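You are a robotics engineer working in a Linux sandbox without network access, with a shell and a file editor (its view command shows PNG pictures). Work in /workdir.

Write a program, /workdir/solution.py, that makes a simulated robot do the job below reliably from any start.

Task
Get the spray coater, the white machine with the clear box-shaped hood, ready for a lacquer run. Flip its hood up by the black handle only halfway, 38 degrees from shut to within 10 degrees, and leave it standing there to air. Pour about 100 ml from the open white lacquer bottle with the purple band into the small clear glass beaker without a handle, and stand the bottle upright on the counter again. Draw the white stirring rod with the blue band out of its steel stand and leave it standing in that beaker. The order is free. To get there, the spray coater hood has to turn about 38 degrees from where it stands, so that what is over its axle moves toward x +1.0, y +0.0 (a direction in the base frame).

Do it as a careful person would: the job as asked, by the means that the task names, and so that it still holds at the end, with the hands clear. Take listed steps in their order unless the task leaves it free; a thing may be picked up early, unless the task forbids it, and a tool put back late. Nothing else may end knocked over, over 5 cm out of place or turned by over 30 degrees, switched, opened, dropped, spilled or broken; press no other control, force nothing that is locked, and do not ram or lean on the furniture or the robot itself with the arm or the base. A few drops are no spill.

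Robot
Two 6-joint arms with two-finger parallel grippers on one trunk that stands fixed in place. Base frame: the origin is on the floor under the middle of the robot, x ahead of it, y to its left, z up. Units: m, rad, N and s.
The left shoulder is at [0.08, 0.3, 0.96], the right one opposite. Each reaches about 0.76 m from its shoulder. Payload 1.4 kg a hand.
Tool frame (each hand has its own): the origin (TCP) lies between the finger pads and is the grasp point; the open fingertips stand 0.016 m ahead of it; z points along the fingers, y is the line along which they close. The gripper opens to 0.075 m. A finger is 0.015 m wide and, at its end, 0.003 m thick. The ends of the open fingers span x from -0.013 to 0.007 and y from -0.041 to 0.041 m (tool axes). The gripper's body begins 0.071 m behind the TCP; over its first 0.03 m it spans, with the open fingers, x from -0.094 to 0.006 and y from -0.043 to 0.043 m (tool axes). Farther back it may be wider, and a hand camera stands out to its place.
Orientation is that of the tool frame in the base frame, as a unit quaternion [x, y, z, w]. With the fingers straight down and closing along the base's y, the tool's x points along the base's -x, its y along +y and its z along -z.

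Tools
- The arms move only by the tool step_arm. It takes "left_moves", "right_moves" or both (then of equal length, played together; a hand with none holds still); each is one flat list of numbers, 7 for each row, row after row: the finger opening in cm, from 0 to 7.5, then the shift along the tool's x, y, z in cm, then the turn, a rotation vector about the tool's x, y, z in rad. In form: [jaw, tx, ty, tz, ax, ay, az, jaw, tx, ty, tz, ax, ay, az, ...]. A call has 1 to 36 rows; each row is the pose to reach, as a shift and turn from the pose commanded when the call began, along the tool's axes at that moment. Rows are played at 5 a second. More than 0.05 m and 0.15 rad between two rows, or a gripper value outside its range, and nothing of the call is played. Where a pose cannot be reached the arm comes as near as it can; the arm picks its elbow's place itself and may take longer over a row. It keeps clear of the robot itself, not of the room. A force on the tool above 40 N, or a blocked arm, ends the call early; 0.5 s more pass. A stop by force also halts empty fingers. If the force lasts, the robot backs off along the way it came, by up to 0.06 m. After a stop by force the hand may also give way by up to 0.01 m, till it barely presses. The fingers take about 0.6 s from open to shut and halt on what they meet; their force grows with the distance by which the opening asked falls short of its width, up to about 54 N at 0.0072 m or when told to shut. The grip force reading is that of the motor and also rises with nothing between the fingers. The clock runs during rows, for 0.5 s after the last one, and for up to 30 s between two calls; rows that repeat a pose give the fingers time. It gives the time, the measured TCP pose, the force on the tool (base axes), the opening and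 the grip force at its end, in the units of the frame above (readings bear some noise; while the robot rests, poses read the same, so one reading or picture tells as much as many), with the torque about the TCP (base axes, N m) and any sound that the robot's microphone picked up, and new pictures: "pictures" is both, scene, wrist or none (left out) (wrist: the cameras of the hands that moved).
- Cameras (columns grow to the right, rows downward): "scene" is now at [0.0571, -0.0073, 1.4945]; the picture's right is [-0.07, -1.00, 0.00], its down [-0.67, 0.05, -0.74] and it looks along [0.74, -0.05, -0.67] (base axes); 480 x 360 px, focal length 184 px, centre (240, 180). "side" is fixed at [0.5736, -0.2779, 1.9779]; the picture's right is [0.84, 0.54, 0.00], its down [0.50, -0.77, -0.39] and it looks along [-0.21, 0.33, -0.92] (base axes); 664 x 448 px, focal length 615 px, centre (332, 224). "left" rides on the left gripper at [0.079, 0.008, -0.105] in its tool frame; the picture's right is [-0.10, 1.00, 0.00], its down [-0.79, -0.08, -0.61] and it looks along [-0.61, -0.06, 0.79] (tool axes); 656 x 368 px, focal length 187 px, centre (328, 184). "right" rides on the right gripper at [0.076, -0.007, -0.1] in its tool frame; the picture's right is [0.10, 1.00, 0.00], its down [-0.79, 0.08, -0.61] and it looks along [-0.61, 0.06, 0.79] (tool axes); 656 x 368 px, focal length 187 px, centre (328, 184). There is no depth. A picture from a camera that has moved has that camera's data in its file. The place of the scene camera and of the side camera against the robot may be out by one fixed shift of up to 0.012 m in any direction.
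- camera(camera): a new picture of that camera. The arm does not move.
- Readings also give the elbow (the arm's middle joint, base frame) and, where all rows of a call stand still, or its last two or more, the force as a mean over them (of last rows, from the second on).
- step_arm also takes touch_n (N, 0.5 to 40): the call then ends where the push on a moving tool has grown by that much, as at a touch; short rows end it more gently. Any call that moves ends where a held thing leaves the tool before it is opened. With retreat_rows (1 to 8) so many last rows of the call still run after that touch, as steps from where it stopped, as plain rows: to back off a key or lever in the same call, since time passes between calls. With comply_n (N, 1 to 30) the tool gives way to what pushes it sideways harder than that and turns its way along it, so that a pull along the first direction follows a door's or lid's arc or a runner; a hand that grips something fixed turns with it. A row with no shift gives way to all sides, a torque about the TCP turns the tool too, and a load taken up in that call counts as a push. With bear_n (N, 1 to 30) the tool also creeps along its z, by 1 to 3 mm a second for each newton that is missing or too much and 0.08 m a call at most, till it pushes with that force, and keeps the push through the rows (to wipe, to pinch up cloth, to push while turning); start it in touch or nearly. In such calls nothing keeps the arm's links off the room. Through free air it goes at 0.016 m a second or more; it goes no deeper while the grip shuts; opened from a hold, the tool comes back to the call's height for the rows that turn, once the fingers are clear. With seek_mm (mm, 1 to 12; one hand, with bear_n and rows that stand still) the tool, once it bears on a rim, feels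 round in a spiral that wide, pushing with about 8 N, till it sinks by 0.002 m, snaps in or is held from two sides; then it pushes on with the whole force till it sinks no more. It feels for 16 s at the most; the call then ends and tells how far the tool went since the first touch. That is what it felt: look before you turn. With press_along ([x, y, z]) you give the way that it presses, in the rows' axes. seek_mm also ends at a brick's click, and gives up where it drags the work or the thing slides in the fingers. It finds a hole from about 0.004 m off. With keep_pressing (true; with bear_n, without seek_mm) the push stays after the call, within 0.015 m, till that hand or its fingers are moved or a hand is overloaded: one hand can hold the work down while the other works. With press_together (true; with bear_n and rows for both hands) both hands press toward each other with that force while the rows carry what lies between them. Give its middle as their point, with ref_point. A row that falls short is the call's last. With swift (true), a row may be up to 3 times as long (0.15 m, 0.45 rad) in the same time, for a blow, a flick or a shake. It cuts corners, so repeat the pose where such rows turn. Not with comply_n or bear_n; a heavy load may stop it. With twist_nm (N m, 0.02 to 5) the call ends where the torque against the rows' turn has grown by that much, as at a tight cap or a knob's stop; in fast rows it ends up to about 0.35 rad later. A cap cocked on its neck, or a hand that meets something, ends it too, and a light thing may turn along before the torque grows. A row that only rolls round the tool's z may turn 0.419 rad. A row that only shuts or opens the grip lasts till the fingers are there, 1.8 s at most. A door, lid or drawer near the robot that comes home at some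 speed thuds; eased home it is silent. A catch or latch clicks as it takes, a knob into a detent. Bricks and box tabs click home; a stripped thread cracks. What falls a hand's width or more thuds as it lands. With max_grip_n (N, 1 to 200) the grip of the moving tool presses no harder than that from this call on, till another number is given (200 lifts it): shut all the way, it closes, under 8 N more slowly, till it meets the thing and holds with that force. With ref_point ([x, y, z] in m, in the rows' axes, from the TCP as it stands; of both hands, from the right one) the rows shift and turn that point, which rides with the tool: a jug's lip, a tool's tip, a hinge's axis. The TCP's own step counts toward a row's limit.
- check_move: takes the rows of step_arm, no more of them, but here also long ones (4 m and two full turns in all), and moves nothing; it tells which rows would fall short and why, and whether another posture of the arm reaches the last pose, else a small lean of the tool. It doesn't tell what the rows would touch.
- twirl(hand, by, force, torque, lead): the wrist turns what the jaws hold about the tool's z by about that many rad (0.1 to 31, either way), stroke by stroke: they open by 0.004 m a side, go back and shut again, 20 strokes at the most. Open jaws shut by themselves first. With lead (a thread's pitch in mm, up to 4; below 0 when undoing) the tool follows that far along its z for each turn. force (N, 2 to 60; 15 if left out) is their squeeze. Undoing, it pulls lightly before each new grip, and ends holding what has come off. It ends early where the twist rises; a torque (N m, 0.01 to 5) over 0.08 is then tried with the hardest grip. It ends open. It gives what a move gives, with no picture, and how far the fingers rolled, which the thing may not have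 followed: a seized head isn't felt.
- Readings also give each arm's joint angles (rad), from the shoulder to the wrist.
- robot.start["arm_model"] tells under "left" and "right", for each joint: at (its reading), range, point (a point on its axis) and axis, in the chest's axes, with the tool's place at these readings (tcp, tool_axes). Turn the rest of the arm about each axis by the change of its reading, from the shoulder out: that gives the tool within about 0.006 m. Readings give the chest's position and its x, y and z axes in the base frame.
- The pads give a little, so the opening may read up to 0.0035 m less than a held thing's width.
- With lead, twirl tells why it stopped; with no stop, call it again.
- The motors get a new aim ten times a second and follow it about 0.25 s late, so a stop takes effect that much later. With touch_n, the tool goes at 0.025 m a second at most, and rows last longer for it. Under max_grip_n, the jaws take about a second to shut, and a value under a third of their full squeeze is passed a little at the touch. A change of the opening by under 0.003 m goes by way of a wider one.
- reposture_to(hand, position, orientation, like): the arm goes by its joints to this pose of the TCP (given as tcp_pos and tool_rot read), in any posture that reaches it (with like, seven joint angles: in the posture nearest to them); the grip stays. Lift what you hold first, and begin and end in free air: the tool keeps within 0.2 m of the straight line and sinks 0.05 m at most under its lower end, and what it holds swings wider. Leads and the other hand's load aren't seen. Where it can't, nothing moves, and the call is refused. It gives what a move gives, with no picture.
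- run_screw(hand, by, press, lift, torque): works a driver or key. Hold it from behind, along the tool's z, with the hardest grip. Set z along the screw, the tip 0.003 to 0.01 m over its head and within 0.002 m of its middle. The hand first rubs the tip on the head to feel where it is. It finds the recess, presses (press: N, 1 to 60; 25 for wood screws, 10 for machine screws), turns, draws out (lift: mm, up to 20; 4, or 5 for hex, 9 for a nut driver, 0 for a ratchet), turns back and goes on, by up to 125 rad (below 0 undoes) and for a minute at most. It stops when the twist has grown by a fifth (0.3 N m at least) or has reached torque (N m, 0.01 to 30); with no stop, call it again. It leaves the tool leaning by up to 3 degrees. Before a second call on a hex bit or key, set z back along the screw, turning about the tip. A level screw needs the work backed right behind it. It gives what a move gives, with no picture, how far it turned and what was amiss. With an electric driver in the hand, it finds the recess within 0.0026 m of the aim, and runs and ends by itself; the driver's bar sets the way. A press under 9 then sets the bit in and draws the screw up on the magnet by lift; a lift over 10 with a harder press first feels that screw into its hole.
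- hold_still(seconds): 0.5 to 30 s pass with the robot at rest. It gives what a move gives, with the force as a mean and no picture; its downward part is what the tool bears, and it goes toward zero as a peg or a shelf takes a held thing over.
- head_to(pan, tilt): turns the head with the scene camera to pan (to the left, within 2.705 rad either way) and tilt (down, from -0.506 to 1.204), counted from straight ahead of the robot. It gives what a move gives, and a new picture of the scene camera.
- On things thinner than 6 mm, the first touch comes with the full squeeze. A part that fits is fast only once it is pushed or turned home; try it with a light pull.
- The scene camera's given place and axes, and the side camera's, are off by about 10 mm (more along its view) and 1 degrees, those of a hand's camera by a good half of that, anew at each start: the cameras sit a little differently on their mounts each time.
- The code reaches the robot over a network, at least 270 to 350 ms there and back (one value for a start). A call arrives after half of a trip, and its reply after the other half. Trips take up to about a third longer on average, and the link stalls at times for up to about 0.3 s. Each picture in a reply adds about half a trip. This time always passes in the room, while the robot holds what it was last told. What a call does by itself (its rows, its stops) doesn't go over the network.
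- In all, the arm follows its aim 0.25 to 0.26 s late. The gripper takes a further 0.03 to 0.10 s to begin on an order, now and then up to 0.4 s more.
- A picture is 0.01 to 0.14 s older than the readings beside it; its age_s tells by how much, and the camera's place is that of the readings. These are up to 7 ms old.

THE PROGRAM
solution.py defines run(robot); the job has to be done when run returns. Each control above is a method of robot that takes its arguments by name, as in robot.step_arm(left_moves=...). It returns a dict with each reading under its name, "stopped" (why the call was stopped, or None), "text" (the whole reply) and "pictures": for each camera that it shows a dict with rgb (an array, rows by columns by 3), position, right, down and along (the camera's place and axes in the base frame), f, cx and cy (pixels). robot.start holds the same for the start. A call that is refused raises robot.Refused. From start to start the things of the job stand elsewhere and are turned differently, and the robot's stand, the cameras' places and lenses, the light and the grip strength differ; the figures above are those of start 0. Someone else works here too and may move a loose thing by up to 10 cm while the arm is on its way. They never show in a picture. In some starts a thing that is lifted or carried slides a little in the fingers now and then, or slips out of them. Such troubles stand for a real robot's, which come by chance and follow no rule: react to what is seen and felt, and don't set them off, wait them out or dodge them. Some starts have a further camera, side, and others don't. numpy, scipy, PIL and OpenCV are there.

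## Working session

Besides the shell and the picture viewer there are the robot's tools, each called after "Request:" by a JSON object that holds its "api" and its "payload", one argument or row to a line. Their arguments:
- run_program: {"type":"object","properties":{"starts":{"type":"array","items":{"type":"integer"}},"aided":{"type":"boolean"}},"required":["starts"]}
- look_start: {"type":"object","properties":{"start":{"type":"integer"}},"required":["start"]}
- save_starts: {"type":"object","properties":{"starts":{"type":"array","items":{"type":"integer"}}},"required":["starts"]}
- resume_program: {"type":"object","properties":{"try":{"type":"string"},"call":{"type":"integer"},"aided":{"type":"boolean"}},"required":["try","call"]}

Start 0 reads:
t: 0.0
left_tcp_pos: [0.3027, 0.2993, 0.8915]
left_tool_rot: [0.003, 1.0, -0.003, -0.006]
left_force: [0.0, -0.2, -0.7]
left_moment: [-0.02, -0.01, -0.02]
left_opening: 0.075
left_finger_force: 0.0
left_joint angles: [0.0, 0.131, 0.0, 2.049, 0.976, 1.566, -0.005]
left_elbow: [0.1131, 0.2986, 1.2246]
right_tcp_pos: [0.3066, -0.2994, 0.8842]
right_tool_rot: [-0.005, 1.0, -0.001, 0.002]
right_force: [-0.6, 0.3, -0.4]
right_moment: [-0.02, 0.03, 0.01]
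right_opening: 0.075
right_finger_force: 0.1
right_joint angles: [0.005, 0.14, 0.0, 2.065, 0.934, 1.573, -0.005]
right_elbow: [0.1179, -0.2995, 1.2208]
chest position: [-0.0001, -0.0001, 0.96]
chest axes: [[1.0, 0.0, 0.0], [0.0, 1.0, 0.0], [0.0, 0.0, 1.0]]
head pan, tilt: [-0.07, 0.74]
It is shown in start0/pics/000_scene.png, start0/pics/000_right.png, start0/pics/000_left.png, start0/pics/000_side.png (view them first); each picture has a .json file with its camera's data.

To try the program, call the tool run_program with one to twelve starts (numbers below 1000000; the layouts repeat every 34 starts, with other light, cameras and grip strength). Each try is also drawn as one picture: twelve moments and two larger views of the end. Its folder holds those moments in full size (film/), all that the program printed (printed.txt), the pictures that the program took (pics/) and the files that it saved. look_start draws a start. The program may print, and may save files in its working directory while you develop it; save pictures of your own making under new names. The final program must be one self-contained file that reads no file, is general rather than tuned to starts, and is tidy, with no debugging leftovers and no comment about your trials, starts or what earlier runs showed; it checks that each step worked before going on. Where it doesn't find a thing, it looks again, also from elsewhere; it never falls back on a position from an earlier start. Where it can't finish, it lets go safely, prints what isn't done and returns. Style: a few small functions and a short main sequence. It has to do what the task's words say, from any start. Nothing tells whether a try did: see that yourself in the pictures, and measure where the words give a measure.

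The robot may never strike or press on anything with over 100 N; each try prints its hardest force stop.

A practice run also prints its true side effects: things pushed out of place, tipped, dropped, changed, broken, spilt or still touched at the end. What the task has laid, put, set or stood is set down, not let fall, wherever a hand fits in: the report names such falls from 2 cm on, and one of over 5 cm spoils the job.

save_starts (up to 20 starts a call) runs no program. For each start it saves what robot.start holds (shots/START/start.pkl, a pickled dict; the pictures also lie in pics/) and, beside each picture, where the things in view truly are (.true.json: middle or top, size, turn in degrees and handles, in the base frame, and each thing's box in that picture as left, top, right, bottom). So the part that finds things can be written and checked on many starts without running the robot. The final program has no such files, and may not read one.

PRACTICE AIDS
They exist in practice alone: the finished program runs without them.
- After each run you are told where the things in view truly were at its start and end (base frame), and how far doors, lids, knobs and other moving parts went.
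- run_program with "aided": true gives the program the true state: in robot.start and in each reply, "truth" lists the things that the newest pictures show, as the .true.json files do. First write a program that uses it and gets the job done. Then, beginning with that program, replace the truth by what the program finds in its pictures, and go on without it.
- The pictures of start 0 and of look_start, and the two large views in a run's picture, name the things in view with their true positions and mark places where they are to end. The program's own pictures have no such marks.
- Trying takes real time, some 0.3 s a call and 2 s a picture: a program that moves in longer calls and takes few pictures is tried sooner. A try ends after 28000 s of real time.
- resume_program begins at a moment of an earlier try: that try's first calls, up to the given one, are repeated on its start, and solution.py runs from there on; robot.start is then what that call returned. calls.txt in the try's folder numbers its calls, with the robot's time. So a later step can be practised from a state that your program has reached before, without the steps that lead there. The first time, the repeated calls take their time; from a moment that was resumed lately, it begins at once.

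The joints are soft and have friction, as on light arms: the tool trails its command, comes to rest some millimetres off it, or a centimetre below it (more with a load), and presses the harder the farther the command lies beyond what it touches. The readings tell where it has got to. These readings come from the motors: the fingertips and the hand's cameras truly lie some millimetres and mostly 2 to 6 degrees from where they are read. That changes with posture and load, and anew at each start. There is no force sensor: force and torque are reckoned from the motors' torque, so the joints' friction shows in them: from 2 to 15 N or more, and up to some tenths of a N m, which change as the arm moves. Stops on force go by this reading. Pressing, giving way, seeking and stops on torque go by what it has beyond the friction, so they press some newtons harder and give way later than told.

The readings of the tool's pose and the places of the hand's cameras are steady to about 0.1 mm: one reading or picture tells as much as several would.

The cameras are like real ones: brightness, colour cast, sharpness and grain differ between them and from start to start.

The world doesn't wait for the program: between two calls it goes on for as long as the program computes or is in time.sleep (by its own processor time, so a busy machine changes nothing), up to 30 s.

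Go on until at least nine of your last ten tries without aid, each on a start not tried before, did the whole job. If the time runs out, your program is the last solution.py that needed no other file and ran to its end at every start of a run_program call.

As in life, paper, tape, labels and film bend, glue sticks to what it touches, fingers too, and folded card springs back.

```bash
cd /workdir; ls -laR . | head -50; cat start0/pics/*.json; nproc; free -g; python3 -c "import numpy, scipy, cv2, PIL, sys; print(sys.version, numpy.__version__, scipy.__version__, cv2.__version__, PIL.__version__)"; pip list 2>/dev/null
```

```text
.:
total 16
drwxr-xr-x  4 agent agent 4096 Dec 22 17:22 .
drwxr-xr-x 22 root  root  4096 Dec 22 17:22 ..
drwxr-xr-x  2 agent agent 4096 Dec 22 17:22 pics
drwxr-xr-x  3 agent agent 4096 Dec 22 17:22 start0

./pics:
total 8
drwxr-xr-x 2 agent agent 4096 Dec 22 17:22 .
drwxr-xr-x 4 agent agent 4096 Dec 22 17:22 ..

./start0:
total 12
drwxr-xr-x 3 agent agent 4096 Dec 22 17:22 .
drwxr-xr-x 4 agent agent 4096 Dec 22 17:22 ..
drwxr-xr-x 2 agent agent 4096 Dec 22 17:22 pics

./start0/pics:
total 1292
drwxr-xr-x 2 agent agent   4096 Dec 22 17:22 .
drwxr-xr-x 3 agent agent   4096 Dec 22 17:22 ..
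-rw-r--r-- 1 agent agent    199 Jan  1  1970 000_left.json
-rw-r--r-- 1 agent agent 295362 Jan  1  1970 000_left.png
-rw-r--r-- 1 agent agent    198 Jan  1  1970 000_right.json
-rw-r--r-- 1 agent agent 296014 Jan  1  1970 000_right.png
-rw-r--r-- 1 agent agent    200 Jan  1  1970 000_scene.json
-rw-r--r-- 1 agent agent 255012 Jan  1  1970 000_scene.png
-rw-r--r-- 1 agent agent    196 Jan  1  1970 000_side.json
-rw-r--r-- 1 agent agent 439466 Jan  1  1970 000_side.png
{"position": [0.2246, 0.3077, 0.9974], "right": [0.1039, 0.9946, -0.0082], "down": [0.7941, -0.0779, 0.6029], "along": [0.599, -0.0691, -0.7978], "f": 187.4, "cx": 328.0, "cy": 184.0, "age_s": 0.123}{"position": [0.2307, -0.3068, 0.984], "right": [-0.1059, 0.9943, -0.0037], "down": [0.7844, 0.0858, 0.6142], "along": [0.611, 0.0621, -0.7891], "f": 187.4, "cx": 328.0, "cy": 184.0, "age_s": 0.139}{"position": [0.0571, -0.0073, 1.4945], "right": [-0.0703, -0.9975, 0.0], "down": [-0.6725, 0.0474, -0.7386], "along": [0.7368, -0.0519, -0.6741], "f": 183.9, "cx": 240.0, "cy": 180.0, "age_s": 0.121}{"position": [0.5736, -0.2779, 1.9779], "right": [0.8416, 0.5401, 0.0], "down": [0.4972, -0.7748, -0.3906], "along": [-0.211, 0.3288, -0.9205], "f": 615.4, "cx": 332.0, "cy": 224.0, "age_s": 0.12}2
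               total        used        free      shared  buff/cache   available
Mem:               3           0           3           0           0           3
Swap:              0           0           0
3.13.15 (main, Aug  5 2026, 12:25:43) [GCC 15.3.0] 2.3.5 1.16.1 4.12.0 12.3.0
```

View /workdir/start0/pics/000_scene.png

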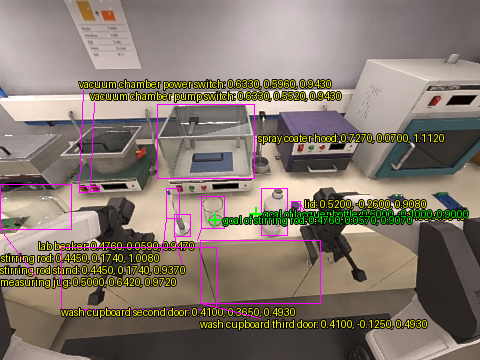

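View /workdir/start0/pics/000_side.png

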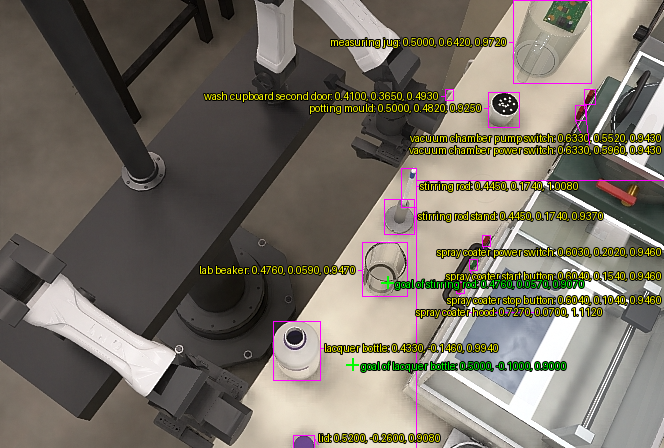

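View /workdir/start0/pics/000_left.png

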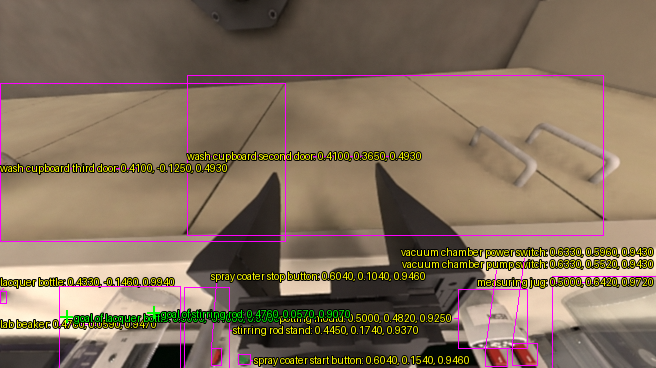

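View /workdir/start0/pics/000_right.png

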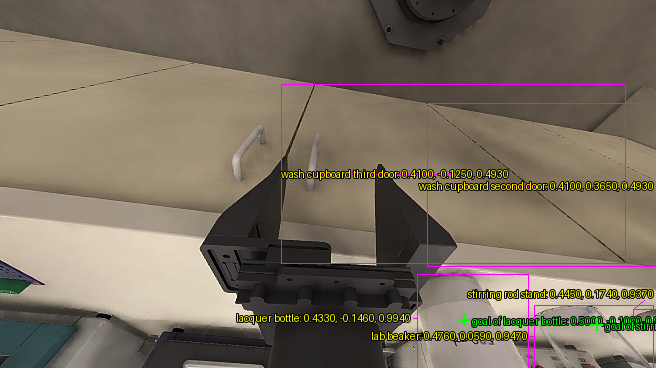

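Request:
{"api": "save_starts", "payload": {
  "starts": [0,1,2,3,4,5,6,7,8,9,10,11,12,13,14,15,16,17,18,19]
}}

```text
shots/0: start.pkl, pics/000_scene.true.json, pics/000_right.true.json, pics/000_left.true.json, pics/000_side.true.json
shots/1: start.pkl, pics/000_scene.true.json, pics/000_right.true.json, pics/000_left.true.json, pics/000_side.true.json
shots/2: start.pkl, pics/000_scene.true.json, pics/000_right.true.json, pics/000_left.true.json, pics/000_side.true.json
shots/3: start.pkl, pics/000_scene.true.json, pics/000_right.true.json, pics/000_left.true.json, pics/000_side.true.json
shots/4: start.pkl, pics/000_scene.true.json, pics/000_right.true.json, pics/000_left.true.json, pics/000_side.true.json
shots/5: start.pkl, pics/000_scene.true.json, pics/000_right.true.json, pics/000_left.true.json, pics/000_side.true.json
shots/6: start.pkl, pics/000_scene.true.json, pics/000_right.true.json, pics/000_left.true.json, pics/000_side.true.json
shots/7: start.pkl, pics/000_scene.true.json, pics/000_right.true.json, pics/000_left.true.json, pics/000_side.true.json
shots/8: start.pkl, pics/000_scene.true.json, pics/000_right.true.json, pics/000_left.true.json, pics/000_side.true.json
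shots/9: start.pkl, pics/000_scene.true.json, pics/000_right.true.json, pics/000_left.true.json, pics/000_side.true.json
shots/10: start.pkl, pics/000_scene.true.json, pics/000_right.true.json, pics/000_left.true.json, pics/000_side.true.json
shots/11: start.pkl, pics/000_scene.true.json, pics/000_right.true.json, pics/000_left.true.json, pics/000_side.true.json
shots/12: start.pkl, pics/000_scene.true.json, pics/000_right.true.json, pics/000_left.true.json, pics/000_side.true.json
shots/13: start.pkl, pics/000_scene.true.json, pics/000_right.true.json, pics/000_left.true.json, pics/000_side.true.json
shots/14: start.pkl, pics/000_scene.true.json, pics/000_right.true.json, pics/000_left.true.json, pics/000_side.true.json
shots/15: start.pkl, pics/000_scene.true.json, pics/000_right.true.json, pics/000_left.true.json, pics/000_side.true.json
shots/16: start.pkl, pics/000_scene.true.json, pics/000_right.true.json, pics/000_left.true.json, pics/000_side.true.json
shots/17: start.pkl, pics/000_scene.true.json, pics/000_right.true.json, pics/000_left.true.json, pics/000_side.true.json
shots/18: start.pkl, pics/000_scene.true.json, pics/000_right.true.json, pics/000_left.true.json, pics/000_side.true.json
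shots/19: start.pkl, pics/000_scene.true.json, pics/000_right.true.json, pics/000_left.true.json, pics/000_side.true.json
```

```bash
cd /workdir; ls shots/0 shots/0/pics; cat shots/0/pics/000_scene.true.json; echo; cat shots/0/pics/000_side.true.json; python3 -c "
import pickle
d=pickle.load(open('shots/0/start.pkl','rb'))
for k,v in d.items():
    if k=='pictures':
        for c,p in v.items(): print(c,{a:(b.shape if a=='rgb' else b) for a,b in p.items()})
    else: print(k,repr(v))
"
```

```text
shots/0:
pics
start.pkl

shots/0/pics:
000_left.json
000_left.png
000_left.true.json
000_right.json
000_right.png
000_right.true.json
000_scene.json
000_scene.png
000_scene.true.json
000_side.json
000_side.png
000_side.true.json
{"time_s": 0.0, "things": [{"name": "spray coater hood", "centre": [0.727, 0.07, 1.112], "handles": [[0.586, 0.07, 1.098]], "moves": "turns", "axis": [0.0, 1.0, 0.0], "pivot": [0.903, 0.07, 1.168], "now": -0.0, "shut_open": [0.0, 75.0], "box": [157, 104, 254, 178]}, {"name": "lacquer bottle", "centre": [0.433, -0.146, 0.994], "size": [0.072, 0.072, 0.188], "yaw": -60.0, "tilt": 0, "foot_top_z": [0.9, 1.088], "box": [261, 188, 287, 235]}, {"name": "lab beaker", "centre": [0.476, 0.059, 0.947], "size": [0.075, 0.071, 0.095], "yaw": -90.0, "tilt": 0, "foot_top_z": [0.9, 0.995], "box": [201, 196, 224, 228]}, {"name": "wash counter", "top": [0.5, -0.1, 0.9], "size": [2.2, 0.17], "yaw": -90.0}, {"name": "stirring rod", "centre": [0.445, 0.174, 1.008], "size": [0.008, 0.008, 0.2], "yaw": -180.0, "tilt": 0, "foot_top_z": [0.908, 1.108], "box": [166, 188, 179, 218]}, {"name": "stirring rod stand", "centre": [0.445, 0.174, 0.937], "size": [0.056, 0.056, 0.075], "yaw": -180.0, "tilt": 0, "foot_top_z": [0.9, 0.975], "box": [174, 214, 190, 236]}, {"name": "lid",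 "centre": [0.52, -0.26, 0.908], "size": [0.034, 0.034, 0.016], "yaw": -180.0, "tilt": 0, "foot_top_z": [0.9, 0.916], "box": [291, 201, 300, 210]}, {"name": "potting mould", "centre": [0.5, 0.482, 0.925], "size": [0.056, 0.056, 0.05], "yaw": -90.0, "tilt": 0, "foot_top_z": [0.9, 0.95]}, {"name": "spray coater power switch", "centre": [0.603, 0.202, 0.946], "handles": [[0.599, 0.202, 0.935]], "moves": "turns", "axis": [0.0, 1.0, 0.0], "pivot": [0.605, 0.202, 0.946], "now": -7.0, "shut_open": [-7.0, 7.0]}, {"name": "spray coater start button", "centre": [0.604, 0.154, 0.946], "handles": [[0.6, 0.154, 0.946]], "moves": "slides", "axis": [1.0, 0.0, 0.0], "now": -0.0, "shut_open": [0.0, 0.003]}, {"name": "spray coater stop button", "centre": [0.604, 0.104, 0.946], "handles": [[0.6, 0.104, 0.946]], "moves": "slides", "axis": [1.0, 0.0, 0.0], "now": -0.0, "shut_open": [0.0, 0.003]}, {"name": "measuring jug", "centre": [0.5, 0.642, 0.972], "size": [0.173, 0.12, 0.145], "yaw": -90.0, "tilt": 0, "foot_top_z": [0.9, 1.045], "handles": [[0.5, 0.562, 0.98]], "box": [0, 184, 71, 229]}, {"name": "wash cupboard second door", "centre": [0.41, 0.365, 0.493], "handles": [[0.367, 0.56, 0.74]], "moves": "turns", "axis": [0.0, 0.0, 1.0], "pivot": [0.401, 0.122, 0.0], "now": 0.0, "shut_open": [0.0, 95.0], "box": [61, 247, 216, 309]}, {"name": "vacuum chamber pump switch", "centre": [0.633, 0.552, 0.943], "handles": [[0.629, 0.552, 0.933]], "moves": "turns", "axis": [0.0, 1.0, 0.0], "pivot": [0.635, 0.552, 0.944], "now": -7.0, "shut_open": [-7.0, 7.0], "box": [90, 186, 99, 191]}, {"name": "wash cupboard third door", "centre": [0.41, -0.125, 0.493], "handles": [[0.367, -0.32, 0.74]], "moves": "turns", "axis": [0.0, 0.0, -1.0], "pivot": [0.401, 0.118, 0.0], "now": 0.0, "shut_open": [0.0, 95.0], "box":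 [200, 240, 320, 303]}, {"name": "vacuum chamber power switch", "centre": [0.633, 0.596, 0.943], "handles": [[0.629, 0.596, 0.933]], "moves": "turns", "axis": [0.0, 1.0, 0.0], "pivot": [0.635, 0.596, 0.944], "now": -7.0, "shut_open": [-7.0, 7.0], "box": [79, 186, 88, 192]}]}
{"time_s": 0.0, "things": [{"name": "spray coater hood", "centre": [0.727, 0.07, 1.112], "handles": [[0.586, 0.07, 1.098]], "moves": "turns", "axis": [0.0, 1.0, 0.0], "pivot": [0.903, 0.07, 1.168], "now": -0.0, "shut_open": [0.0, 75.0], "box": [416, 180, 664, 448]}, {"name": "lacquer bottle", "centre": [0.433, -0.146, 0.994], "size": [0.072, 0.072, 0.188], "yaw": -60.0, "tilt": 0, "foot_top_z": [0.9, 1.088], "box": [273, 321, 320, 380]}, {"name": "lab beaker", "centre": [0.476, 0.059, 0.947], "size": [0.075, 0.071, 0.095], "yaw": -90.0, "tilt": 0, "foot_top_z": [0.9, 0.995], "box": [362, 242, 407, 296]}, {"name": "wash counter", "top": [0.5, -0.1, 0.9], "size": [2.2, 0.17], "yaw": -90.0}, {"name": "stirring rod", "centre": [0.445, 0.174, 1.008], "size": [0.008, 0.008, 0.2], "yaw": -180.0, "tilt": 0, "foot_top_z": [0.908, 1.108], "box": [401, 168, 416, 207]}, {"name": "stirring rod stand", "centre": [0.445, 0.174, 0.937], "size": [0.056, 0.056, 0.075], "yaw": -180.0, "tilt": 0, "foot_top_z": [0.9, 0.975], "box": [384, 199, 414, 234]}, {"name": "lid", "centre": [0.52, -0.26, 0.908], "size": [0.034, 0.034, 0.016], "yaw": -180.0, "tilt": 0, "foot_top_z": [0.9, 0.916], "box": [293, 435, 314, 448]}, {"name": "potting mould", "centre": [0.5, 0.482, 0.925], "size": [0.056, 0.056, 0.05], "yaw": -90.0, "tilt": 0, "foot_top_z": [0.9, 0.95], "box": [488, 92, 519, 127]}, {"name": "spray coater power switch", "centre": [0.603, 0.202, 0.946], "handles": [[0.599, 0.202, 0.935]], "moves": "turns", "axis": [0.0, 1.0,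 0.0], "pivot": [0.605, 0.202, 0.946], "now": -7.0, "shut_open": [-7.0, 7.0], "box": [482, 235, 490, 246]}, {"name": "spray coater start button", "centre": [0.604, 0.154, 0.946], "handles": [[0.6, 0.154, 0.946]], "moves": "slides", "axis": [1.0, 0.0, 0.0], "now": -0.0, "shut_open": [0.0, 0.003], "box": [469, 259, 477, 270]}, {"name": "spray coater stop button", "centre": [0.604, 0.104, 0.946], "handles": [[0.6, 0.104, 0.946]], "moves": "slides", "axis": [1.0, 0.0, 0.0], "now": -0.0, "shut_open": [0.0, 0.003], "box": [456, 282, 464, 293]}, {"name": "measuring jug", "centre": [0.5, 0.642, 0.972], "size": [0.173, 0.12, 0.145], "yaw": -90.0, "tilt": 0, "foot_top_z": [0.9, 1.045], "handles": [[0.5, 0.562, 0.98]], "box": [513, 0, 591, 83]}, {"name": "wash cupboard second door", "centre": [0.41, 0.365, 0.493], "handles": [[0.367, 0.56, 0.74]], "moves": "turns", "axis": [0.0, 0.0, 1.0], "pivot": [0.401, 0.122, 0.0], "now": 0.0, "shut_open": [0.0, 95.0], "box": [445, 89, 453, 100]}, {"name": "vacuum chamber pump switch", "centre": [0.633, 0.552, 0.943], "handles": [[0.629, 0.552, 0.933]], "moves": "turns", "axis": [0.0, 1.0, 0.0], "pivot": [0.635, 0.552, 0.944], "now": -7.0, "shut_open": [-7.0, 7.0], "box": [575, 105, 586, 120]}, {"name": "wash cupboard third door", "centre": [0.41, -0.125, 0.493], "handles": [[0.367, -0.32, 0.74]], "moves": "turns", "axis": [0.0, 0.0, -1.0], "pivot": [0.401, 0.118, 0.0], "now": 0.0, "shut_open": [0.0, 95.0]}, {"name": "vacuum chamber power switch", "centre": [0.633, 0.596, 0.943], "handles": [[0.629, 0.596, 0.933]], "moves": "turns", "axis": [0.0, 1.0, 0.0], "pivot": [0.635, 0.596, 0.944], "now": -7.0, "shut_open": [-7.0, 7.0], "box": [584, 89, 595, 104]}]}stopped None
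text 't: 0.0\nleft_tcp_pos: [0.3027, 0.2993, 0.8915]\nleft_tool_rot: [0.003, 1.0, -0.003, -0.006]\nleft_force: [0.0, -0.2, -0.7]\nleft_moment: [-0.02, -0.01, -0.02]\nleft_opening: 0.075\nleft_finger_force: 0.0\nleft_joint angles: [0.0, 0.131, 0.0, 2.049, 0.976, 1.566, -0.005]\nleft_elbow: [0.1131, 0.2986, 1.2246]\nright_tcp_pos: [0.3066, -0.2994, 0.8842]\nright_tool_rot: [-0.005, 1.0, -0.001, 0.002]\nright_force: [-0.6, 0.3, -0.4]\nright_moment: [-0.02, 0.03, 0.01]\nright_opening: 0.075\nright_finger_force: 0.1\nright_joint angles: [0.005, 0.14, 0.0, 2.065, 0.934, 1.573, -0.005]\nright_elbow: [0.1179, -0.2995, 1.2208]\nchest position: [-0.0001, -0.0001, 0.96]\nchest axes: [[1.0, 0.0, 0.0], [0.0, 1.0, 0.0], [0.0, 0.0, 1.0]]\nhead pan, tilt: [-0.07, 0.74]'
t 0.0
left_tcp_pos [0.3027, 0.2993, 0.8915]
left_tool_rot [0.003, 1.0, -0.003, -0.006]
left_force [0.0, -0.2, -0.7]
left_moment [-0.02, -0.01, -0.02]
left_opening 0.075
left_finger_force 0.0
left_joint angles [0.0, 0.131, 0.0, 2.049, 0.976, 1.566, -0.005]
left_elbow [0.1131, 0.2986, 1.2246]
right_tcp_pos [0.3066, -0.2994, 0.8842]
right_tool_rot [-0.005, 1.0, -0.001, 0.002]
right_force [-0.6, 0.3, -0.4]
right_moment [-0.02, 0.03, 0.01]
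right_opening 0.075
right_finger_force 0.1
right_joint angles [0.005, 0.14, 0.0, 2.065, 0.934, 1.573, -0.005]
right_elbow [0.1179, -0.2995, 1.2208]
chest position [-0.0001, -0.0001, 0.96]
chest axes [[1.0, 0.0, 0.0], [0.0, 1.0, 0.0], [0.0, 0.0, 1.0]]
head pan, tilt [-0.07, 0.74]
scene {'position': array([ 0.0571, -0.0073,  1.4945]), 'right': array([-0.0703, -0.9975,  0.    ]), 'down': array([-0.6725,  0.0474, -0.7386]), 'along': array([ 0.7368, -0.0519, -0.6741]), 'f': 183.9, 'cx': 240.0, 'cy': 180.0, 'age_s': 0.121, 'rgb': (360, 480, 3)}
right {'position': array([ 0.2307, -0.3068,  0.984 ]), 'right': array([-0.1059,  0.9943, -0.0037]), 'down': array([0.7844, 0.0858, 0.6142]), 'along': array([ 0.611 ,  0.0621, -0.7891]), 'f': 187.4, 'cx': 328.0, 'cy': 184.0, 'age_s': 0.139, 'rgb': (368, 656, 3)}
left {'position': array([0.2246, 0.3077, 0.9974]), 'right': array([ 0.1039,  0.9946, -0.0082]), 'down': array([ 0.7941, -0.0779,  0.6029]), 'along': array([ 0.599 , -0.0691, -0.7978]), 'f': 187.4, 'cx': 328.0, 'cy': 184.0, 'age_s': 0.123, 'rgb': (368, 656, 3)}
side {'position': array([ 0.5736, -0.2779,  1.9779]), 'right': array([0.8416, 0.5401, 0.    ]), 'down': array([ 0.4972, -0.7748, -0.3906]), 'along': array([-0.211 ,  0.3288, -0.9205]), 'f': 615.4, 'cx': 332.0, 'cy': 224.0, 'age_s': 0.12, 'rgb': (448, 664, 3)}
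arm_model {'left': {'at': [-0.00052, 0.13003, 0.0, 2.04832, 0.97512, 1.56486, -0.00593], 'range': [[-2.58309, 3.01942], [-1.53589, 2.05949], [0.0, 0.0], [0.03491, 3.05433], [-1.53589, 1.53589], [0.03491, 3.10669], [-2.05949, 2.05949]], 'point': [[0.06, 0.3, -0.0409], [0.08, 0.3, 0.0], [0.08, 0.3, 0.0], [0.1142, 0.3, 0.2618], [0.3496, 0.3001, 0.1711], [0.3883, 0.3002, 0.0967], [0.3483, 0.3, 0.0619]], 'axis': [[0.0, 0.0, -1.0], [-0.0006, 1.0, 0.0], [0.0, 0.0, 0.0], [-0.0006, 1.0, 0.0], [-0.0006, 1.0, 0.0], [0.9999, 0.0006, -0.012], [0.012, 0.0059, 0.9999]], 'slides': [False, False, False, False, False, False, False], 'tcp': [0.3028, 0.2994, -0.0686], 'tool_axes': [[-0.9999, 0.0054, 0.0119], [0.0053, 1.0, -0.006], [-0.012, -0.0059, -0.9999]]}, 'right': {'at': [0.00471, 0.13928, 0.0, 2.06507, 0.93375, 1.57289, -0.00506], 'range': [[-2.58309, 3.01942], [-1.53589, 2.05949], [0.0, 0.0], [0.03491, 3.05433], [-1.53589, 1.53589], [0.03491, 3.10669], [-2.05949, 2.05949]], 'point': [[0.06, -0.3, -0.0409], [0.08, -0.2999, 0.0], [0.08, -0.2999, 0.0], [0.1166, -0.2997, 0.2614], [0.3496, -0.2986, 0.1648], [0.3894, -0.2985, 0.0909], [0.35, -0.2987, 0.0555]], 'axis': [[0.0, 0.0, 1.0], [-0.0047, 1.0, 0.0], [0.0, 0.0, 0.0], [-0.0047, 1.0, 0.0], [-0.0047, 1.0, 0.0], [-1.0, -0.0047, -0.0036], [0.0036, -0.002, -1.0]], 'slides': [False, False, False, False, False, False, False], 'tcp': [0.3065, -0.2994, -0.0757], 'tool_axes': [[-0.9999, -0.0097, -0.0036], [-0.0096, 1.0, -0.0021], [0.0036, -0.002, -1.0]]}}
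```

```bash
cd /workdir; mkdir -p dev; cat > dev/summ.py <<'E'
import json,glob,pickle,sys,os
for s in sorted(int(x) for x in os.listdir('shots')):
    d=pickle.load(open(f'shots/{s}/start.pkl','rb'))
    T={}
    for f in glob.glob(f'shots/{s}/pics/*.true.json'):
        for t in json.load(open(f))['things']: T[t['name']]=t
    print('---',s,list(d['pictures']),d['head pan, tilt'],d['chest position'],'f',d['pictures']['scene']['f'],d['pictures']['left']['f'], d['left_tcp_pos'], d['right_tcp_pos'])
    h=T.get('spray coater hood'); print('  hood',h and (h['handles'],h['axis'],h['pivot'],h['now']))
    for n in ['lacquer bottle','lab beaker','stirring rod','stirring rod stand','lid','wash counter']:
        t=T.get(n)
        print('  ',n,t and (t.get('centre',t.get('top')),t['size'],t['yaw'],t.get('tilt')))
    print('   others',[ (n,T[n].get('centre')) for n in T if not any(k in n for k in ['spray','lacquer','lab beaker','stirring','wash','vacuum']) and n!='lid'])
E
python3 dev/summ.py
```

```text
--- 0 ['scene', 'right', 'left', 'side'] [-0.07, 0.74] [-0.0001, -0.0001, 0.96] f 183.9 187.4 [0.3027, 0.2993, 0.8915] [0.3066, -0.2994, 0.8842]
  hood ([[0.586, 0.07, 1.098]], [0.0, 1.0, 0.0], [0.903, 0.07, 1.168], -0.0)
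   lacquer bottle ([0.433, -0.146, 0.994], [0.072, 0.072, 0.188], -60.0, 0)
   lab beaker ([0.476, 0.059, 0.947], [0.075, 0.071, 0.095], -90.0, 0)
   stirring rod ([0.445, 0.174, 1.008], [0.008, 0.008, 0.2], -180.0, 0)
   stirring rod stand ([0.445, 0.174, 0.937], [0.056, 0.056, 0.075], -180.0, 0)
   lid ([0.52, -0.26, 0.908], [0.034, 0.034, 0.016], -180.0, 0)
   wash counter ([0.5, -0.1, 0.9], [2.2, 0.17], -90.0, None)
   others [('potting mould', [0.5, 0.482, 0.925]), ('measuring jug', [0.5, 0.642, 0.972])]
--- 1 ['scene', 'right', 'left', 'side'] [0.091, 0.747] [0.0001, -0.0001, 0.96] f 182.1 187.4 [0.3087, 0.2979, 0.8849] [0.3062, -0.2995, 0.8844]
  hood ([[0.586, 0.07, 1.098]], [0.0, 1.0, 0.0], [0.903, 0.07, 1.168], -0.0)
   lacquer bottle ([0.473, -0.14, 0.994], [0.072, 0.072, 0.188], 142.0, 0)
   lab beaker ([0.444, -0.017, 0.947], [0.075, 0.071, 0.095], -127.0, 0)
   stirring rod ([0.445, 0.181, 1.008], [0.008, 0.008, 0.2], -180.0, 0)
   stirring rod stand ([0.445, 0.181, 0.937], [0.056, 0.056, 0.075], -180.0, 0)
   lid ([0.52, -0.26, 0.908], [0.034, 0.034, 0.016], -180.0, 0)
   wash counter ([0.5, -0.1, 0.9], [2.2, 0.17], -90.0, None)
   others [('potting mould', [0.5, 0.489, 0.925]), ('measuring jug', [0.5, 0.649, 0.972]), ('ultraviolet curing box power switch', [0.713, -0.311, 1.048])]
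--- 2 ['scene', 'right', 'left', 'side'] [-0.065, 0.724] [-0.0002, 0.0002, 0.9598] f 228.3 187.4 [0.3053, 0.2981, 0.8871] [0.3058, -0.2988, 0.8843]
  hood ([[0.586, -0.03, 1.098]], [0.0, 1.0, 0.0], [0.903, -0.03, 1.168], -0.0)
   lacquer bottle ([0.5, -0.213, 0.994], [0.072, 0.072, 0.188], -44.0, 0)
   lab beaker ([0.436, 0.045, 0.947], [0.075, 0.071, 0.095], 22.0, 0)
   stirring rod ([0.445, 0.173, 1.008], [0.008, 0.008, 0.2], -180.0, 0)
   stirring rod stand ([0.445, 0.173, 0.937], [0.056, 0.056, 0.075], -180.0, 0)
   lid ([0.52, -0.36, 0.908], [0.034, 0.034, 0.016], -180.0, 0)
   wash counter ([0.5, -0.2, 0.9], [2.2, 0.17], -90.0, None)
   others [('potting mould', [0.5, 0.481, 0.925]), ('measuring jug', [0.5, 0.641, 0.972])]
--- 3 ['scene', 'right', 'left', 'side'] [0.019, 0.632] [0.0001, -0.0001, 0.9599] f 188.2 187.4 [0.3083, 0.2996, 0.8855] [0.3061, -0.2995, 0.8841]
  hood ([[0.586, 0.07, 1.098]], [0.0, 1.0, 0.0], [0.903, 0.07, 1.168], -0.0)
   lacquer bottle ([0.442, -0.193, 0.994], [0.072, 0.072, 0.188], -27.0, 0)
   lab beaker ([0.542, -0.039, 0.947], [0.075, 0.071, 0.095], -56.0, 0)
   stirring rod ([0.445, 0.182, 1.008], [0.008, 0.008, 0.2], -180.0, 0)
   stirring rod stand ([0.445, 0.182, 0.937], [0.056, 0.056, 0.075], -180.0, 0)
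   lid ([0.52, -0.26, 0.908], [0.034, 0.034, 0.016], -180.0, 0)
   wash counter ([0.5, -0.1, 0.9], [2.2, 0.17], -90.0, None)
   others [('potting mould', [0.5, 0.49, 0.925]), ('measuring jug', [0.5, 0.649, 0.972]), ('ultraviolet curing box power switch', [0.713, -0.311, 1.048])]
--- 4 ['scene', 'right', 'left', 'side'] [-0.051, 0.625] [-0.0001, 0.0001, 0.96] f 211.2 187.4 [0.3068, 0.2979, 0.8861] [0.3068, -0.2974, 0.8844]
  hood ([[0.586, 0.07, 1.098]], [0.0, 1.0, 0.0], [0.903, 0.07, 1.168], -0.0)
   lacquer bottle ([0.541, -0.137, 0.994], [0.072, 0.072, 0.188], -10.0, 0)
   lab beaker ([0.556, 0.02, 0.947], [0.075, 0.071, 0.095], 93.0, 0)
   stirring rod ([0.445, 0.151, 1.008], [0.008, 0.008, 0.2], -180.0, 0)
   stirring rod stand ([0.445, 0.151, 0.937], [0.056, 0.056, 0.075], -180.0, 0)
   lid ([0.52, -0.26, 0.908], [0.034, 0.034, 0.016], -180.0, 0)
   wash counter ([0.5, -0.1, 0.9], [2.2, 0.17], -90.0, None)
   others [('potting mould', [0.5, 0.459, 0.925]), ('measuring jug', [0.5, 0.619, 0.972]), ('ultraviolet curing box power switch', [0.713, -0.311, 1.048])]
--- 5 ['scene', 'right', 'left', 'side'] [0.127, 0.677] [-0.0, -0.0002, 0.9599] f 187.5 187.4 [0.3071, 0.2983, 0.8852] [0.3063, -0.3008, 0.8843]
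  hood ([[0.586, 0.07, 1.098]], [0.0, 1.0, 0.0], [0.903, 0.07, 1.168], -0.0)
   lacquer bottle ([0.453, -0.185, 0.994], [0.072, 0.072, 0.188], -86.0, 0)
   lab beaker ([0.554, 0.127, 0.947], [0.075, 0.071, 0.095], 80.0, 0)
   stirring rod ([0.474, 0.212, 1.008], [0.008, 0.008, 0.2], -180.0, 0)
   stirring rod stand ([0.474, 0.212, 0.937], [0.056, 0.056, 0.075], -180.0, 0)
   lid ([0.52, -0.26, 0.908], [0.034, 0.034, 0.016], -180.0, 0)
   wash counter ([0.5, -0.1, 0.9], [2.2, 0.17], -90.0, None)
   others [('potting mould', [0.529, 0.52, 0.925]), ('ultraviolet curing box power switch', [0.713, -0.311, 1.048]), ('circuit board', [0.5, -0.7, 0.908])]
--- 6 ['scene', 'right', 'left', 'side'] [-0.099, 0.686] [0.0, 0.0001, 0.96] f 229.2 187.4 [0.3977, 0.3003, 0.887] [0.3991, -0.3002, 0.8858]
  hood ([[0.636, 0.07, 1.098]], [0.0, 1.0, 0.0], [0.953, 0.07, 1.168], -0.0)
   lacquer bottle ([0.53, -0.164, 0.994], [0.072, 0.072, 0.188], -58.0, 0)
   lab beaker ([0.578, -0.05, 0.947], [0.075, 0.071, 0.095], -113.0, 0)
   stirring rod ([0.495, 0.175, 1.008], [0.008, 0.008, 0.2], -180.0, 0)
   stirring rod stand ([0.495, 0.175, 0.937], [0.056, 0.056, 0.075], -180.0, 0)
   lid ([0.57, -0.26, 0.908], [0.034, 0.034, 0.016], -180.0, 0)
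   wash counter ([0.55, -0.1, 0.9], [2.2, 0.17], -90.0, None)
   others [('potting mould', [0.55, 0.483, 0.925]), ('measuring jug', [0.55, 0.643, 0.972]), ('ultraviolet curing box power switch', [0.763, -0.311, 1.048])]
--- 7 ['scene', 'right', 'left', 'side'] [-0.042, 0.738] [-0.0, 0.0001, 0.9601] f 203.3 187.4 [0.3058, 0.2995, 0.8852] [0.3076, -0.298, 0.8848]
  hood ([[0.586, 0.02, 1.098]], [0.0, 1.0, 0.0], [0.903, 0.02, 1.168], -0.0)
   lacquer bottle ([0.555, -0.213, 0.994], [0.072, 0.072, 0.188], 29.0, 0)
   lab beaker ([0.556, 0.167, 0.947], [0.075, 0.071, 0.095], -180.0, 0)
   stirring rod ([0.445, 0.228, 1.008], [0.008, 0.008, 0.2], -180.0, 0)
   stirring rod stand ([0.445, 0.228, 0.937], [0.056, 0.056, 0.075], -180.0, 0)
   lid ([0.52, -0.31, 0.908], [0.034, 0.034, 0.016], -180.0, 0)
   wash counter ([0.5, -0.15, 0.9], [2.2, 0.17], -90.0, None)
   others [('potting mould', [0.5, 0.536, 0.925]), ('ultraviolet curing box power switch', [0.713, -0.361, 1.048])]
--- 8 ['scene', 'right', 'left', 'side'] [0.175, 0.66] [0.0, -0.0002, 0.96] f 241.3 187.4 [0.3, 0.2458, 0.8854] [0.3069, -0.2985, 0.8846]
  hood ([[0.586, 0.12, 1.098]], [0.0, 1.0, 0.0], [0.903, 0.12, 1.168], -0.0)
   lacquer bottle ([0.467, -0.025, 0.994], [0.072, 0.072, 0.188], 157.0, 0)
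   lab beaker ([0.552, 0.202, 0.947], [0.075, 0.071, 0.095], 142.0, 0)
   stirring rod ([0.445, 0.309, 1.008], [0.008, 0.008, 0.2], -180.0, 0)
   stirring rod stand ([0.445, 0.309, 0.937], [0.056, 0.056, 0.075], -180.0, 0)
   lid ([0.52, -0.21, 0.908], [0.034, 0.034, 0.016], -180.0, 0)
   wash counter ([0.5, -0.05, 0.9], [2.2, 0.17], -90.0, None)
   others [('circuit board', [0.5, -0.65, 0.908]), ('potting mould', [0.5, 0.617, 0.925]), ('ultraviolet curing box power switch', [0.713, -0.261, 1.048]), ('ultraviolet curing box start button', [0.714, -0.308, 1.048]), ('ultraviolet curing box stop button', [0.714, -0.356, 1.048])]
--- 9 ['scene', 'right', 'left', 'side'] [-0.08, 0.707] [-0.0, 0.0001, 0.9599] f 215.9 187.4 [0.3082, 0.2997, 0.8861] [0.3071, -0.2983, 0.8846]
  hood ([[0.586, 0.07, 1.098]], [0.0, 1.0, 0.0], [0.903, 0.07, 1.168], -0.0)
   lacquer bottle ([0.469, -0.056, 0.994], [0.072, 0.072, 0.188], 163.0, 0)
   lab beaker ([0.539, 0.078, 0.947], [0.075, 0.071, 0.095], 173.0, 0)
   stirring rod ([0.445, 0.24, 1.008], [0.008, 0.008, 0.2], -180.0, 0)
   stirring rod stand ([0.445, 0.24, 0.937], [0.056, 0.056, 0.075], -180.0, 0)
   lid ([0.52, -0.26, 0.908], [0.034, 0.034, 0.016], -180.0, 0)
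   wash counter ([0.5, -0.1, 0.9], [2.2, 0.17], -90.0, None)
   others [('potting mould', [0.5, 0.548, 0.925]), ('ultraviolet curing box power switch', [0.713, -0.311, 1.048])]
--- 10 ['scene', 'right', 'left', 'side'] [-0.134, 0.773] [-0.0, 0.0001, 0.96] f 204.0 187.4 [0.3073, 0.2982, 0.8846] [0.3057, -0.3001, 0.8844]
  hood ([[0.586, 0.02, 1.098]], [0.0, 1.0, 0.0], [0.903, 0.02, 1.168], -0.0)
   lacquer bottle ([0.521, -0.223, 0.994], [0.072, 0.072, 0.188], -17.0, 0)
   lab beaker ([0.563, -0.032, 0.947], [0.075, 0.071, 0.095], 162.0, 0)
   stirring rod ([0.475, 0.162, 1.008], [0.008, 0.008, 0.2], -180.0, 0)
   stirring rod stand ([0.475, 0.162, 0.937], [0.056, 0.056, 0.075], -180.0, 0)
   lid ([0.52, -0.31, 0.908], [0.034, 0.034, 0.016], -180.0, 0)
   wash counter ([0.5, -0.15, 0.9], [2.2, 0.17], -90.0, None)
   others [('potting mould', [0.53, 0.47, 0.925]), ('measuring jug', [0.53, 0.63, 0.972])]
--- 11 ['scene', 'right', 'left', 'side'] [-0.061, 0.562] [0.0001, -0.0002, 0.9599] f 195.0 187.4 [0.3068, 0.2983, 0.8847] [0.306, -0.2998, 0.8845]
  hood ([[0.586, 0.07, 1.098]], [0.0, 1.0, 0.0], [0.903, 0.07, 1.168], -0.0)
   lacquer bottle ([0.509, -0.116, 0.994], [0.072, 0.072, 0.188], 154.0, 0)
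   lab beaker ([0.532, -0.006, 0.947], [0.075, 0.071, 0.095], 93.0, 0)
   stirring rod ([0.445, 0.16, 1.008], [0.008, 0.008, 0.2], -180.0, 0)
   stirring rod stand ([0.445, 0.16, 0.937], [0.056, 0.056, 0.075], -180.0, 0)
   lid ([0.52, -0.26, 0.908], [0.034, 0.034, 0.016], -180.0, 0)
   wash counter ([0.5, -0.1, 0.9], [2.2, 0.17], -90.0, None)
   others [('potting mould', [0.5, 0.468, 0.925]), ('measuring jug', [0.5, 0.627, 0.972]), ('circuit board', [0.5, -0.7, 0.908])]
--- 12 ['scene', 'right', 'left', 'side'] [0.19, 0.675] [0.0, 0.0, 0.96] f 188.8 187.4 [0.3065, 0.2981, 0.8853] [0.3071, -0.2989, 0.8845]
  hood ([[0.586, 0.07, 1.098]], [0.0, 1.0, 0.0], [0.903, 0.07, 1.168], -0.0)
   lacquer bottle ([0.526, -0.145, 0.994], [0.072, 0.072, 0.188], 60.0, 0)
   lab beaker ([0.507, -0.016, 0.947], [0.075, 0.071, 0.095], 24.0, 0)
   stirring rod ([0.445, 0.167, 1.008], [0.008, 0.008, 0.2], -180.0, 0)
   stirring rod stand ([0.445, 0.167, 0.937], [0.056, 0.056, 0.075], -180.0, 0)
   lid ([0.52, -0.26, 0.908], [0.034, 0.034, 0.016], -180.0, 0)
   wash counter ([0.5, -0.1, 0.9], [2.2, 0.17], -90.0, None)
   others [('potting mould', [0.5, 0.475, 0.925]), ('measuring jug', [0.5, 0.635, 0.972]), ('ultraviolet curing box power switch', [0.713, -0.311, 1.048]), ('circuit board', [0.5, -0.7, 0.908])]
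--- 13 ['scene', 'right', 'left', 'side'] [0.354, 0.672] [0.0, -0.0001, 0.9602] f 249.3 187.4 [0.3015, 0.2457, 0.885] [0.3054, -0.2985, 0.8841]
  hood ([[0.586, 0.12, 1.098]], [0.0, 1.0, 0.0], [0.903, 0.12, 1.168], -0.0)
   lacquer bottle ([0.556, 0.005, 0.994], [0.072, 0.072, 0.188], 106.0, 0)
   lab beaker ([0.458, 0.148, 0.947], [0.075, 0.071, 0.095], -36.0, 0)
   stirring rod ([0.445, 0.313, 1.008], [0.008, 0.008, 0.2], -180.0, 0)
   stirring rod stand ([0.445, 0.313, 0.937], [0.056, 0.056, 0.075], -180.0, 0)
   lid ([0.52, -0.21, 0.908], [0.034, 0.034, 0.016], -180.0, 0)
   wash counter ([0.5, -0.05, 0.9], [2.2, 0.17], -90.0, None)
   others [('circuit board', [0.5, -0.65, 0.908]), ('potting mould', [0.5, 0.621, 0.925]), ('ultraviolet curing box power switch', [0.713, -0.261, 1.048]), ('ultraviolet curing box start button', [0.714, -0.308, 1.048]), ('ultraviolet curing box stop button', [0.714, -0.356, 1.048])]
--- 14 ['scene', 'right', 'left', 'side'] [0.202, 0.801] [-0.0, 0.0, 0.9599] f 194.6 187.4 [0.3068, 0.2982, 0.8846] [0.306, -0.2981, 0.8841]
  hood ([[0.586, 0.02, 1.098]], [0.0, 1.0, 0.0], [0.903, 0.02, 1.168], -0.0)
   lacquer bottle ([0.478, -0.16, 0.994], [0.072, 0.072, 0.188], 118.0, 0)
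   lab beaker ([0.561, 0.133, 0.947], [0.075, 0.071, 0.095], 159.0, 0)
   stirring rod ([0.445, 0.205, 1.008], [0.008, 0.008, 0.2], -180.0, 0)
   stirring rod stand ([0.445, 0.205, 0.937], [0.056, 0.056, 0.075], -180.0, 0)
   lid ([0.52, -0.31, 0.908], [0.034, 0.034, 0.016], -180.0, 0)
   wash counter ([0.5, -0.15, 0.9], [2.2, 0.17], -90.0, None)
   others [('potting mould', [0.5, 0.513, 0.925]), ('measuring jug', [0.5, 0.673, 0.972])]
--- 15 ['scene', 'right', 'left', 'side'] [0.124, 0.614] [-0.0001, -0.0001, 0.96] f 188.3 187.4 [0.2999, 0.2459, 0.8851] [0.3069, -0.3005, 0.8844]
  hood ([[0.586, 0.07, 1.098]], [0.0, 1.0, 0.0], [0.903, 0.07, 1.168], -0.0)
   lacquer bottle ([0.466, -0.02, 0.994], [0.072, 0.072, 0.188], -82.0, 0)
   lab beaker ([0.48, 0.184, 0.947], [0.075, 0.071, 0.095], 38.0, 0)
   stirring rod ([0.445, 0.281, 1.008], [0.008, 0.008, 0.2], -180.0, 0)
   stirring rod stand ([0.445, 0.281, 0.937], [0.056, 0.056, 0.075], -180.0, 0)
   lid ([0.52, -0.26, 0.908], [0.034, 0.034, 0.016], -180.0, 0)
   wash counter ([0.5, -0.1, 0.9], [2.2, 0.17], -90.0, None)
   others [('potting mould', [0.5, 0.589, 0.925]), ('ultraviolet curing box power switch', [0.713, -0.311, 1.048]), ('ultraviolet curing box start button', [0.714, -0.358, 1.048]), ('circuit board', [0.5, -0.7, 0.908])]
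--- 16 ['scene', 'right', 'left', 'side'] [0.136, 0.606] [-0.0001, -0.0001, 0.9599] f 181.1 187.4 [0.3005, 0.2461, 0.8849] [0.3066, -0.2981, 0.8846]
  hood ([[0.586, 0.12, 1.098]], [0.0, 1.0, 0.0], [0.903, 0.12, 1.168], -0.0)
   lacquer bottle ([0.483, -0.107, 0.994], [0.072, 0.072, 0.188], -83.0, 0)
   lab beaker ([0.556, 0.287, 0.947], [0.075, 0.071, 0.095], 71.0, 0)
   stirring rod ([0.445, 0.33, 1.008], [0.008, 0.008, 0.2], -180.0, 0)
   stirring rod stand ([0.445, 0.33, 0.937], [0.056, 0.056, 0.075], -180.0, 0)
   lid ([0.52, -0.21, 0.908], [0.034, 0.034, 0.016], -180.0, 0)
   wash counter ([0.5, -0.05, 0.9], [2.2, 0.17], -90.0, None)
   others [('circuit board', [0.5, -0.65, 0.908]), ('ultraviolet curing box power switch', [0.713, -0.261, 1.048]), ('potting mould', [0.5, 0.638, 0.925])]
--- 17 ['scene', 'right', 'left', 'side'] [0.19, 0.628] [0.0, 0.0, 0.9601] f 233.9 187.4 [0.3066, 0.2983, 0.8872] [0.399, -0.2994, 0.8877]
  hood ([[0.636, 0.12, 1.098]], [0.0, 1.0, 0.0], [0.953, 0.12, 1.168], -0.0)
   lacquer bottle ([0.49, -0.115, 0.994], [0.072, 0.072, 0.188], -135.0, 0)
   lab beaker ([0.512, 0.027, 0.947], [0.075, 0.071, 0.095], -16.0, 0)
   stirring rod ([0.495, 0.299, 1.008], [0.008, 0.008, 0.2], -180.0, 0)
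   stirring rod stand ([0.495, 0.299, 0.937], [0.056, 0.056, 0.075], -180.0, 0)
   lid ([0.57, -0.21, 0.908], [0.034, 0.034, 0.016], -180.0, 0)
   wash counter ([0.55, -0.05, 0.9], [2.2, 0.17], -90.0, None)
   others [('circuit board', [0.55, -0.65, 0.908]), ('potting mould', [0.55, 0.607, 0.925]), ('ultraviolet curing box start button', [0.764, -0.308, 1.048]), ('ultraviolet curing box power switch', [0.763, -0.261, 1.048]), ('ultraviolet curing box stop button', [0.764, -0.356, 1.048]), ('ultraviolet curing box drawer', [0.799, -0.37, 0.951])]
--- 18 ['scene', 'right', 'left', 'side'] [-0.003, 0.574] [-0.0001, 0.0001, 0.9599] f 216.7 187.4 [0.3073, 0.298, 0.8849] [0.3054, -0.2975, 0.8843]
  hood ([[0.586, 0.07, 1.098]], [0.0, 1.0, 0.0], [0.903, 0.07, 1.168], -0.0)
   lacquer bottle ([0.588, -0.191, 0.994], [0.072, 0.072, 0.188], 175.0, 0)
   lab beaker ([0.514, -0.091, 0.947], [0.075, 0.071, 0.095], -176.0, 0)
   stirring rod ([0.445, 0.161, 1.008], [0.008, 0.008, 0.2], -180.0, 0)
   stirring rod stand ([0.445, 0.161, 0.937], [0.056, 0.056, 0.075], -180.0, 0)
   lid ([0.52, -0.26, 0.908], [0.034, 0.034, 0.016], -180.0, 0)
   wash counter ([0.5, -0.1, 0.9], [2.2, 0.17], -90.0, None)
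   others [('potting mould', [0.5, 0.469, 0.925]), ('measuring jug', [0.5, 0.629, 0.972]), ('ultraviolet curing box power switch', [0.713, -0.311, 1.048])]
--- 19 ['scene', 'right', 'left', 'side'] [-0.002, 0.66] [0.0001, 0.0, 0.9601] f 221.2 187.4 [0.2976, 0.247, 0.8893] [0.3033, -0.298, 0.8845]
  hood ([[0.586, 0.07, 1.098]], [0.0, 1.0, 0.0], [0.903, 0.07, 1.168], -0.0)
   lacquer bottle ([0.494, -0.149, 0.994], [0.072, 0.072, 0.188], -52.0, 0)
   lab beaker ([0.44, -0.002, 0.947], [0.075, 0.071, 0.095], 34.0, 0)
   stirring rod ([0.445, 0.269, 1.008], [0.008, 0.008, 0.2], -180.0, 0)
   stirring rod stand ([0.445, 0.269, 0.937], [0.056, 0.056, 0.075], -180.0, 0)
   lid ([0.52, -0.26, 0.908], [0.034, 0.034, 0.016], -180.0, 0)
   wash counter ([0.5, -0.1, 0.9], [2.2, 0.17], -90.0, None)
   others [('potting mould', [0.5, 0.577, 0.925]), ('ultraviolet curing box power switch', [0.713, -0.311, 1.048])]
```

```bash
cd /workdir; cat > dev/mont.py <<'E'
import pickle,sys,cv2,numpy as np
def load(s): return pickle.load(open(f'/workdir/shots/{s}/start.pkl','rb'))
def mont(ims,cols):
    h=max(i.shape[0] for i in ims); w=max(i.shape[1] for i in ims)
    rows=(len(ims)+cols-1)//cols
    M=np.zeros((rows*h,cols*w,3),np.uint8)
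    for k,i in enumerate(ims):
        r,c=divmod(k,cols); M[r*h:r*h+i.shape[0],c*w:c*w+i.shape[1]]=i
    return M
def save(n,im): cv2.imwrite(n,im[...,::-1])
E
cd dev; python3 -c "
from mont import *
d=load(0)
save('/tmp/a.png',cv2.resize(d['pictures']['scene']['rgb'],None,fx=3,fy=3,interpolation=cv2.INTER_CUBIC))
save('/tmp/b.png',cv2.resize(d['pictures']['side']['rgb'],None,fx=2,fy=2,interpolation=cv2.INTER_CUBIC))
save('/tmp/c.png',mont([load(s)['pictures']['scene']['rgb'] for s in range(1,13)],4))
save('/tmp/d.png',mont([load(s)['pictures']['side']['rgb'] for s in range(1,10)],3))
"
```

```text
(no output)
```

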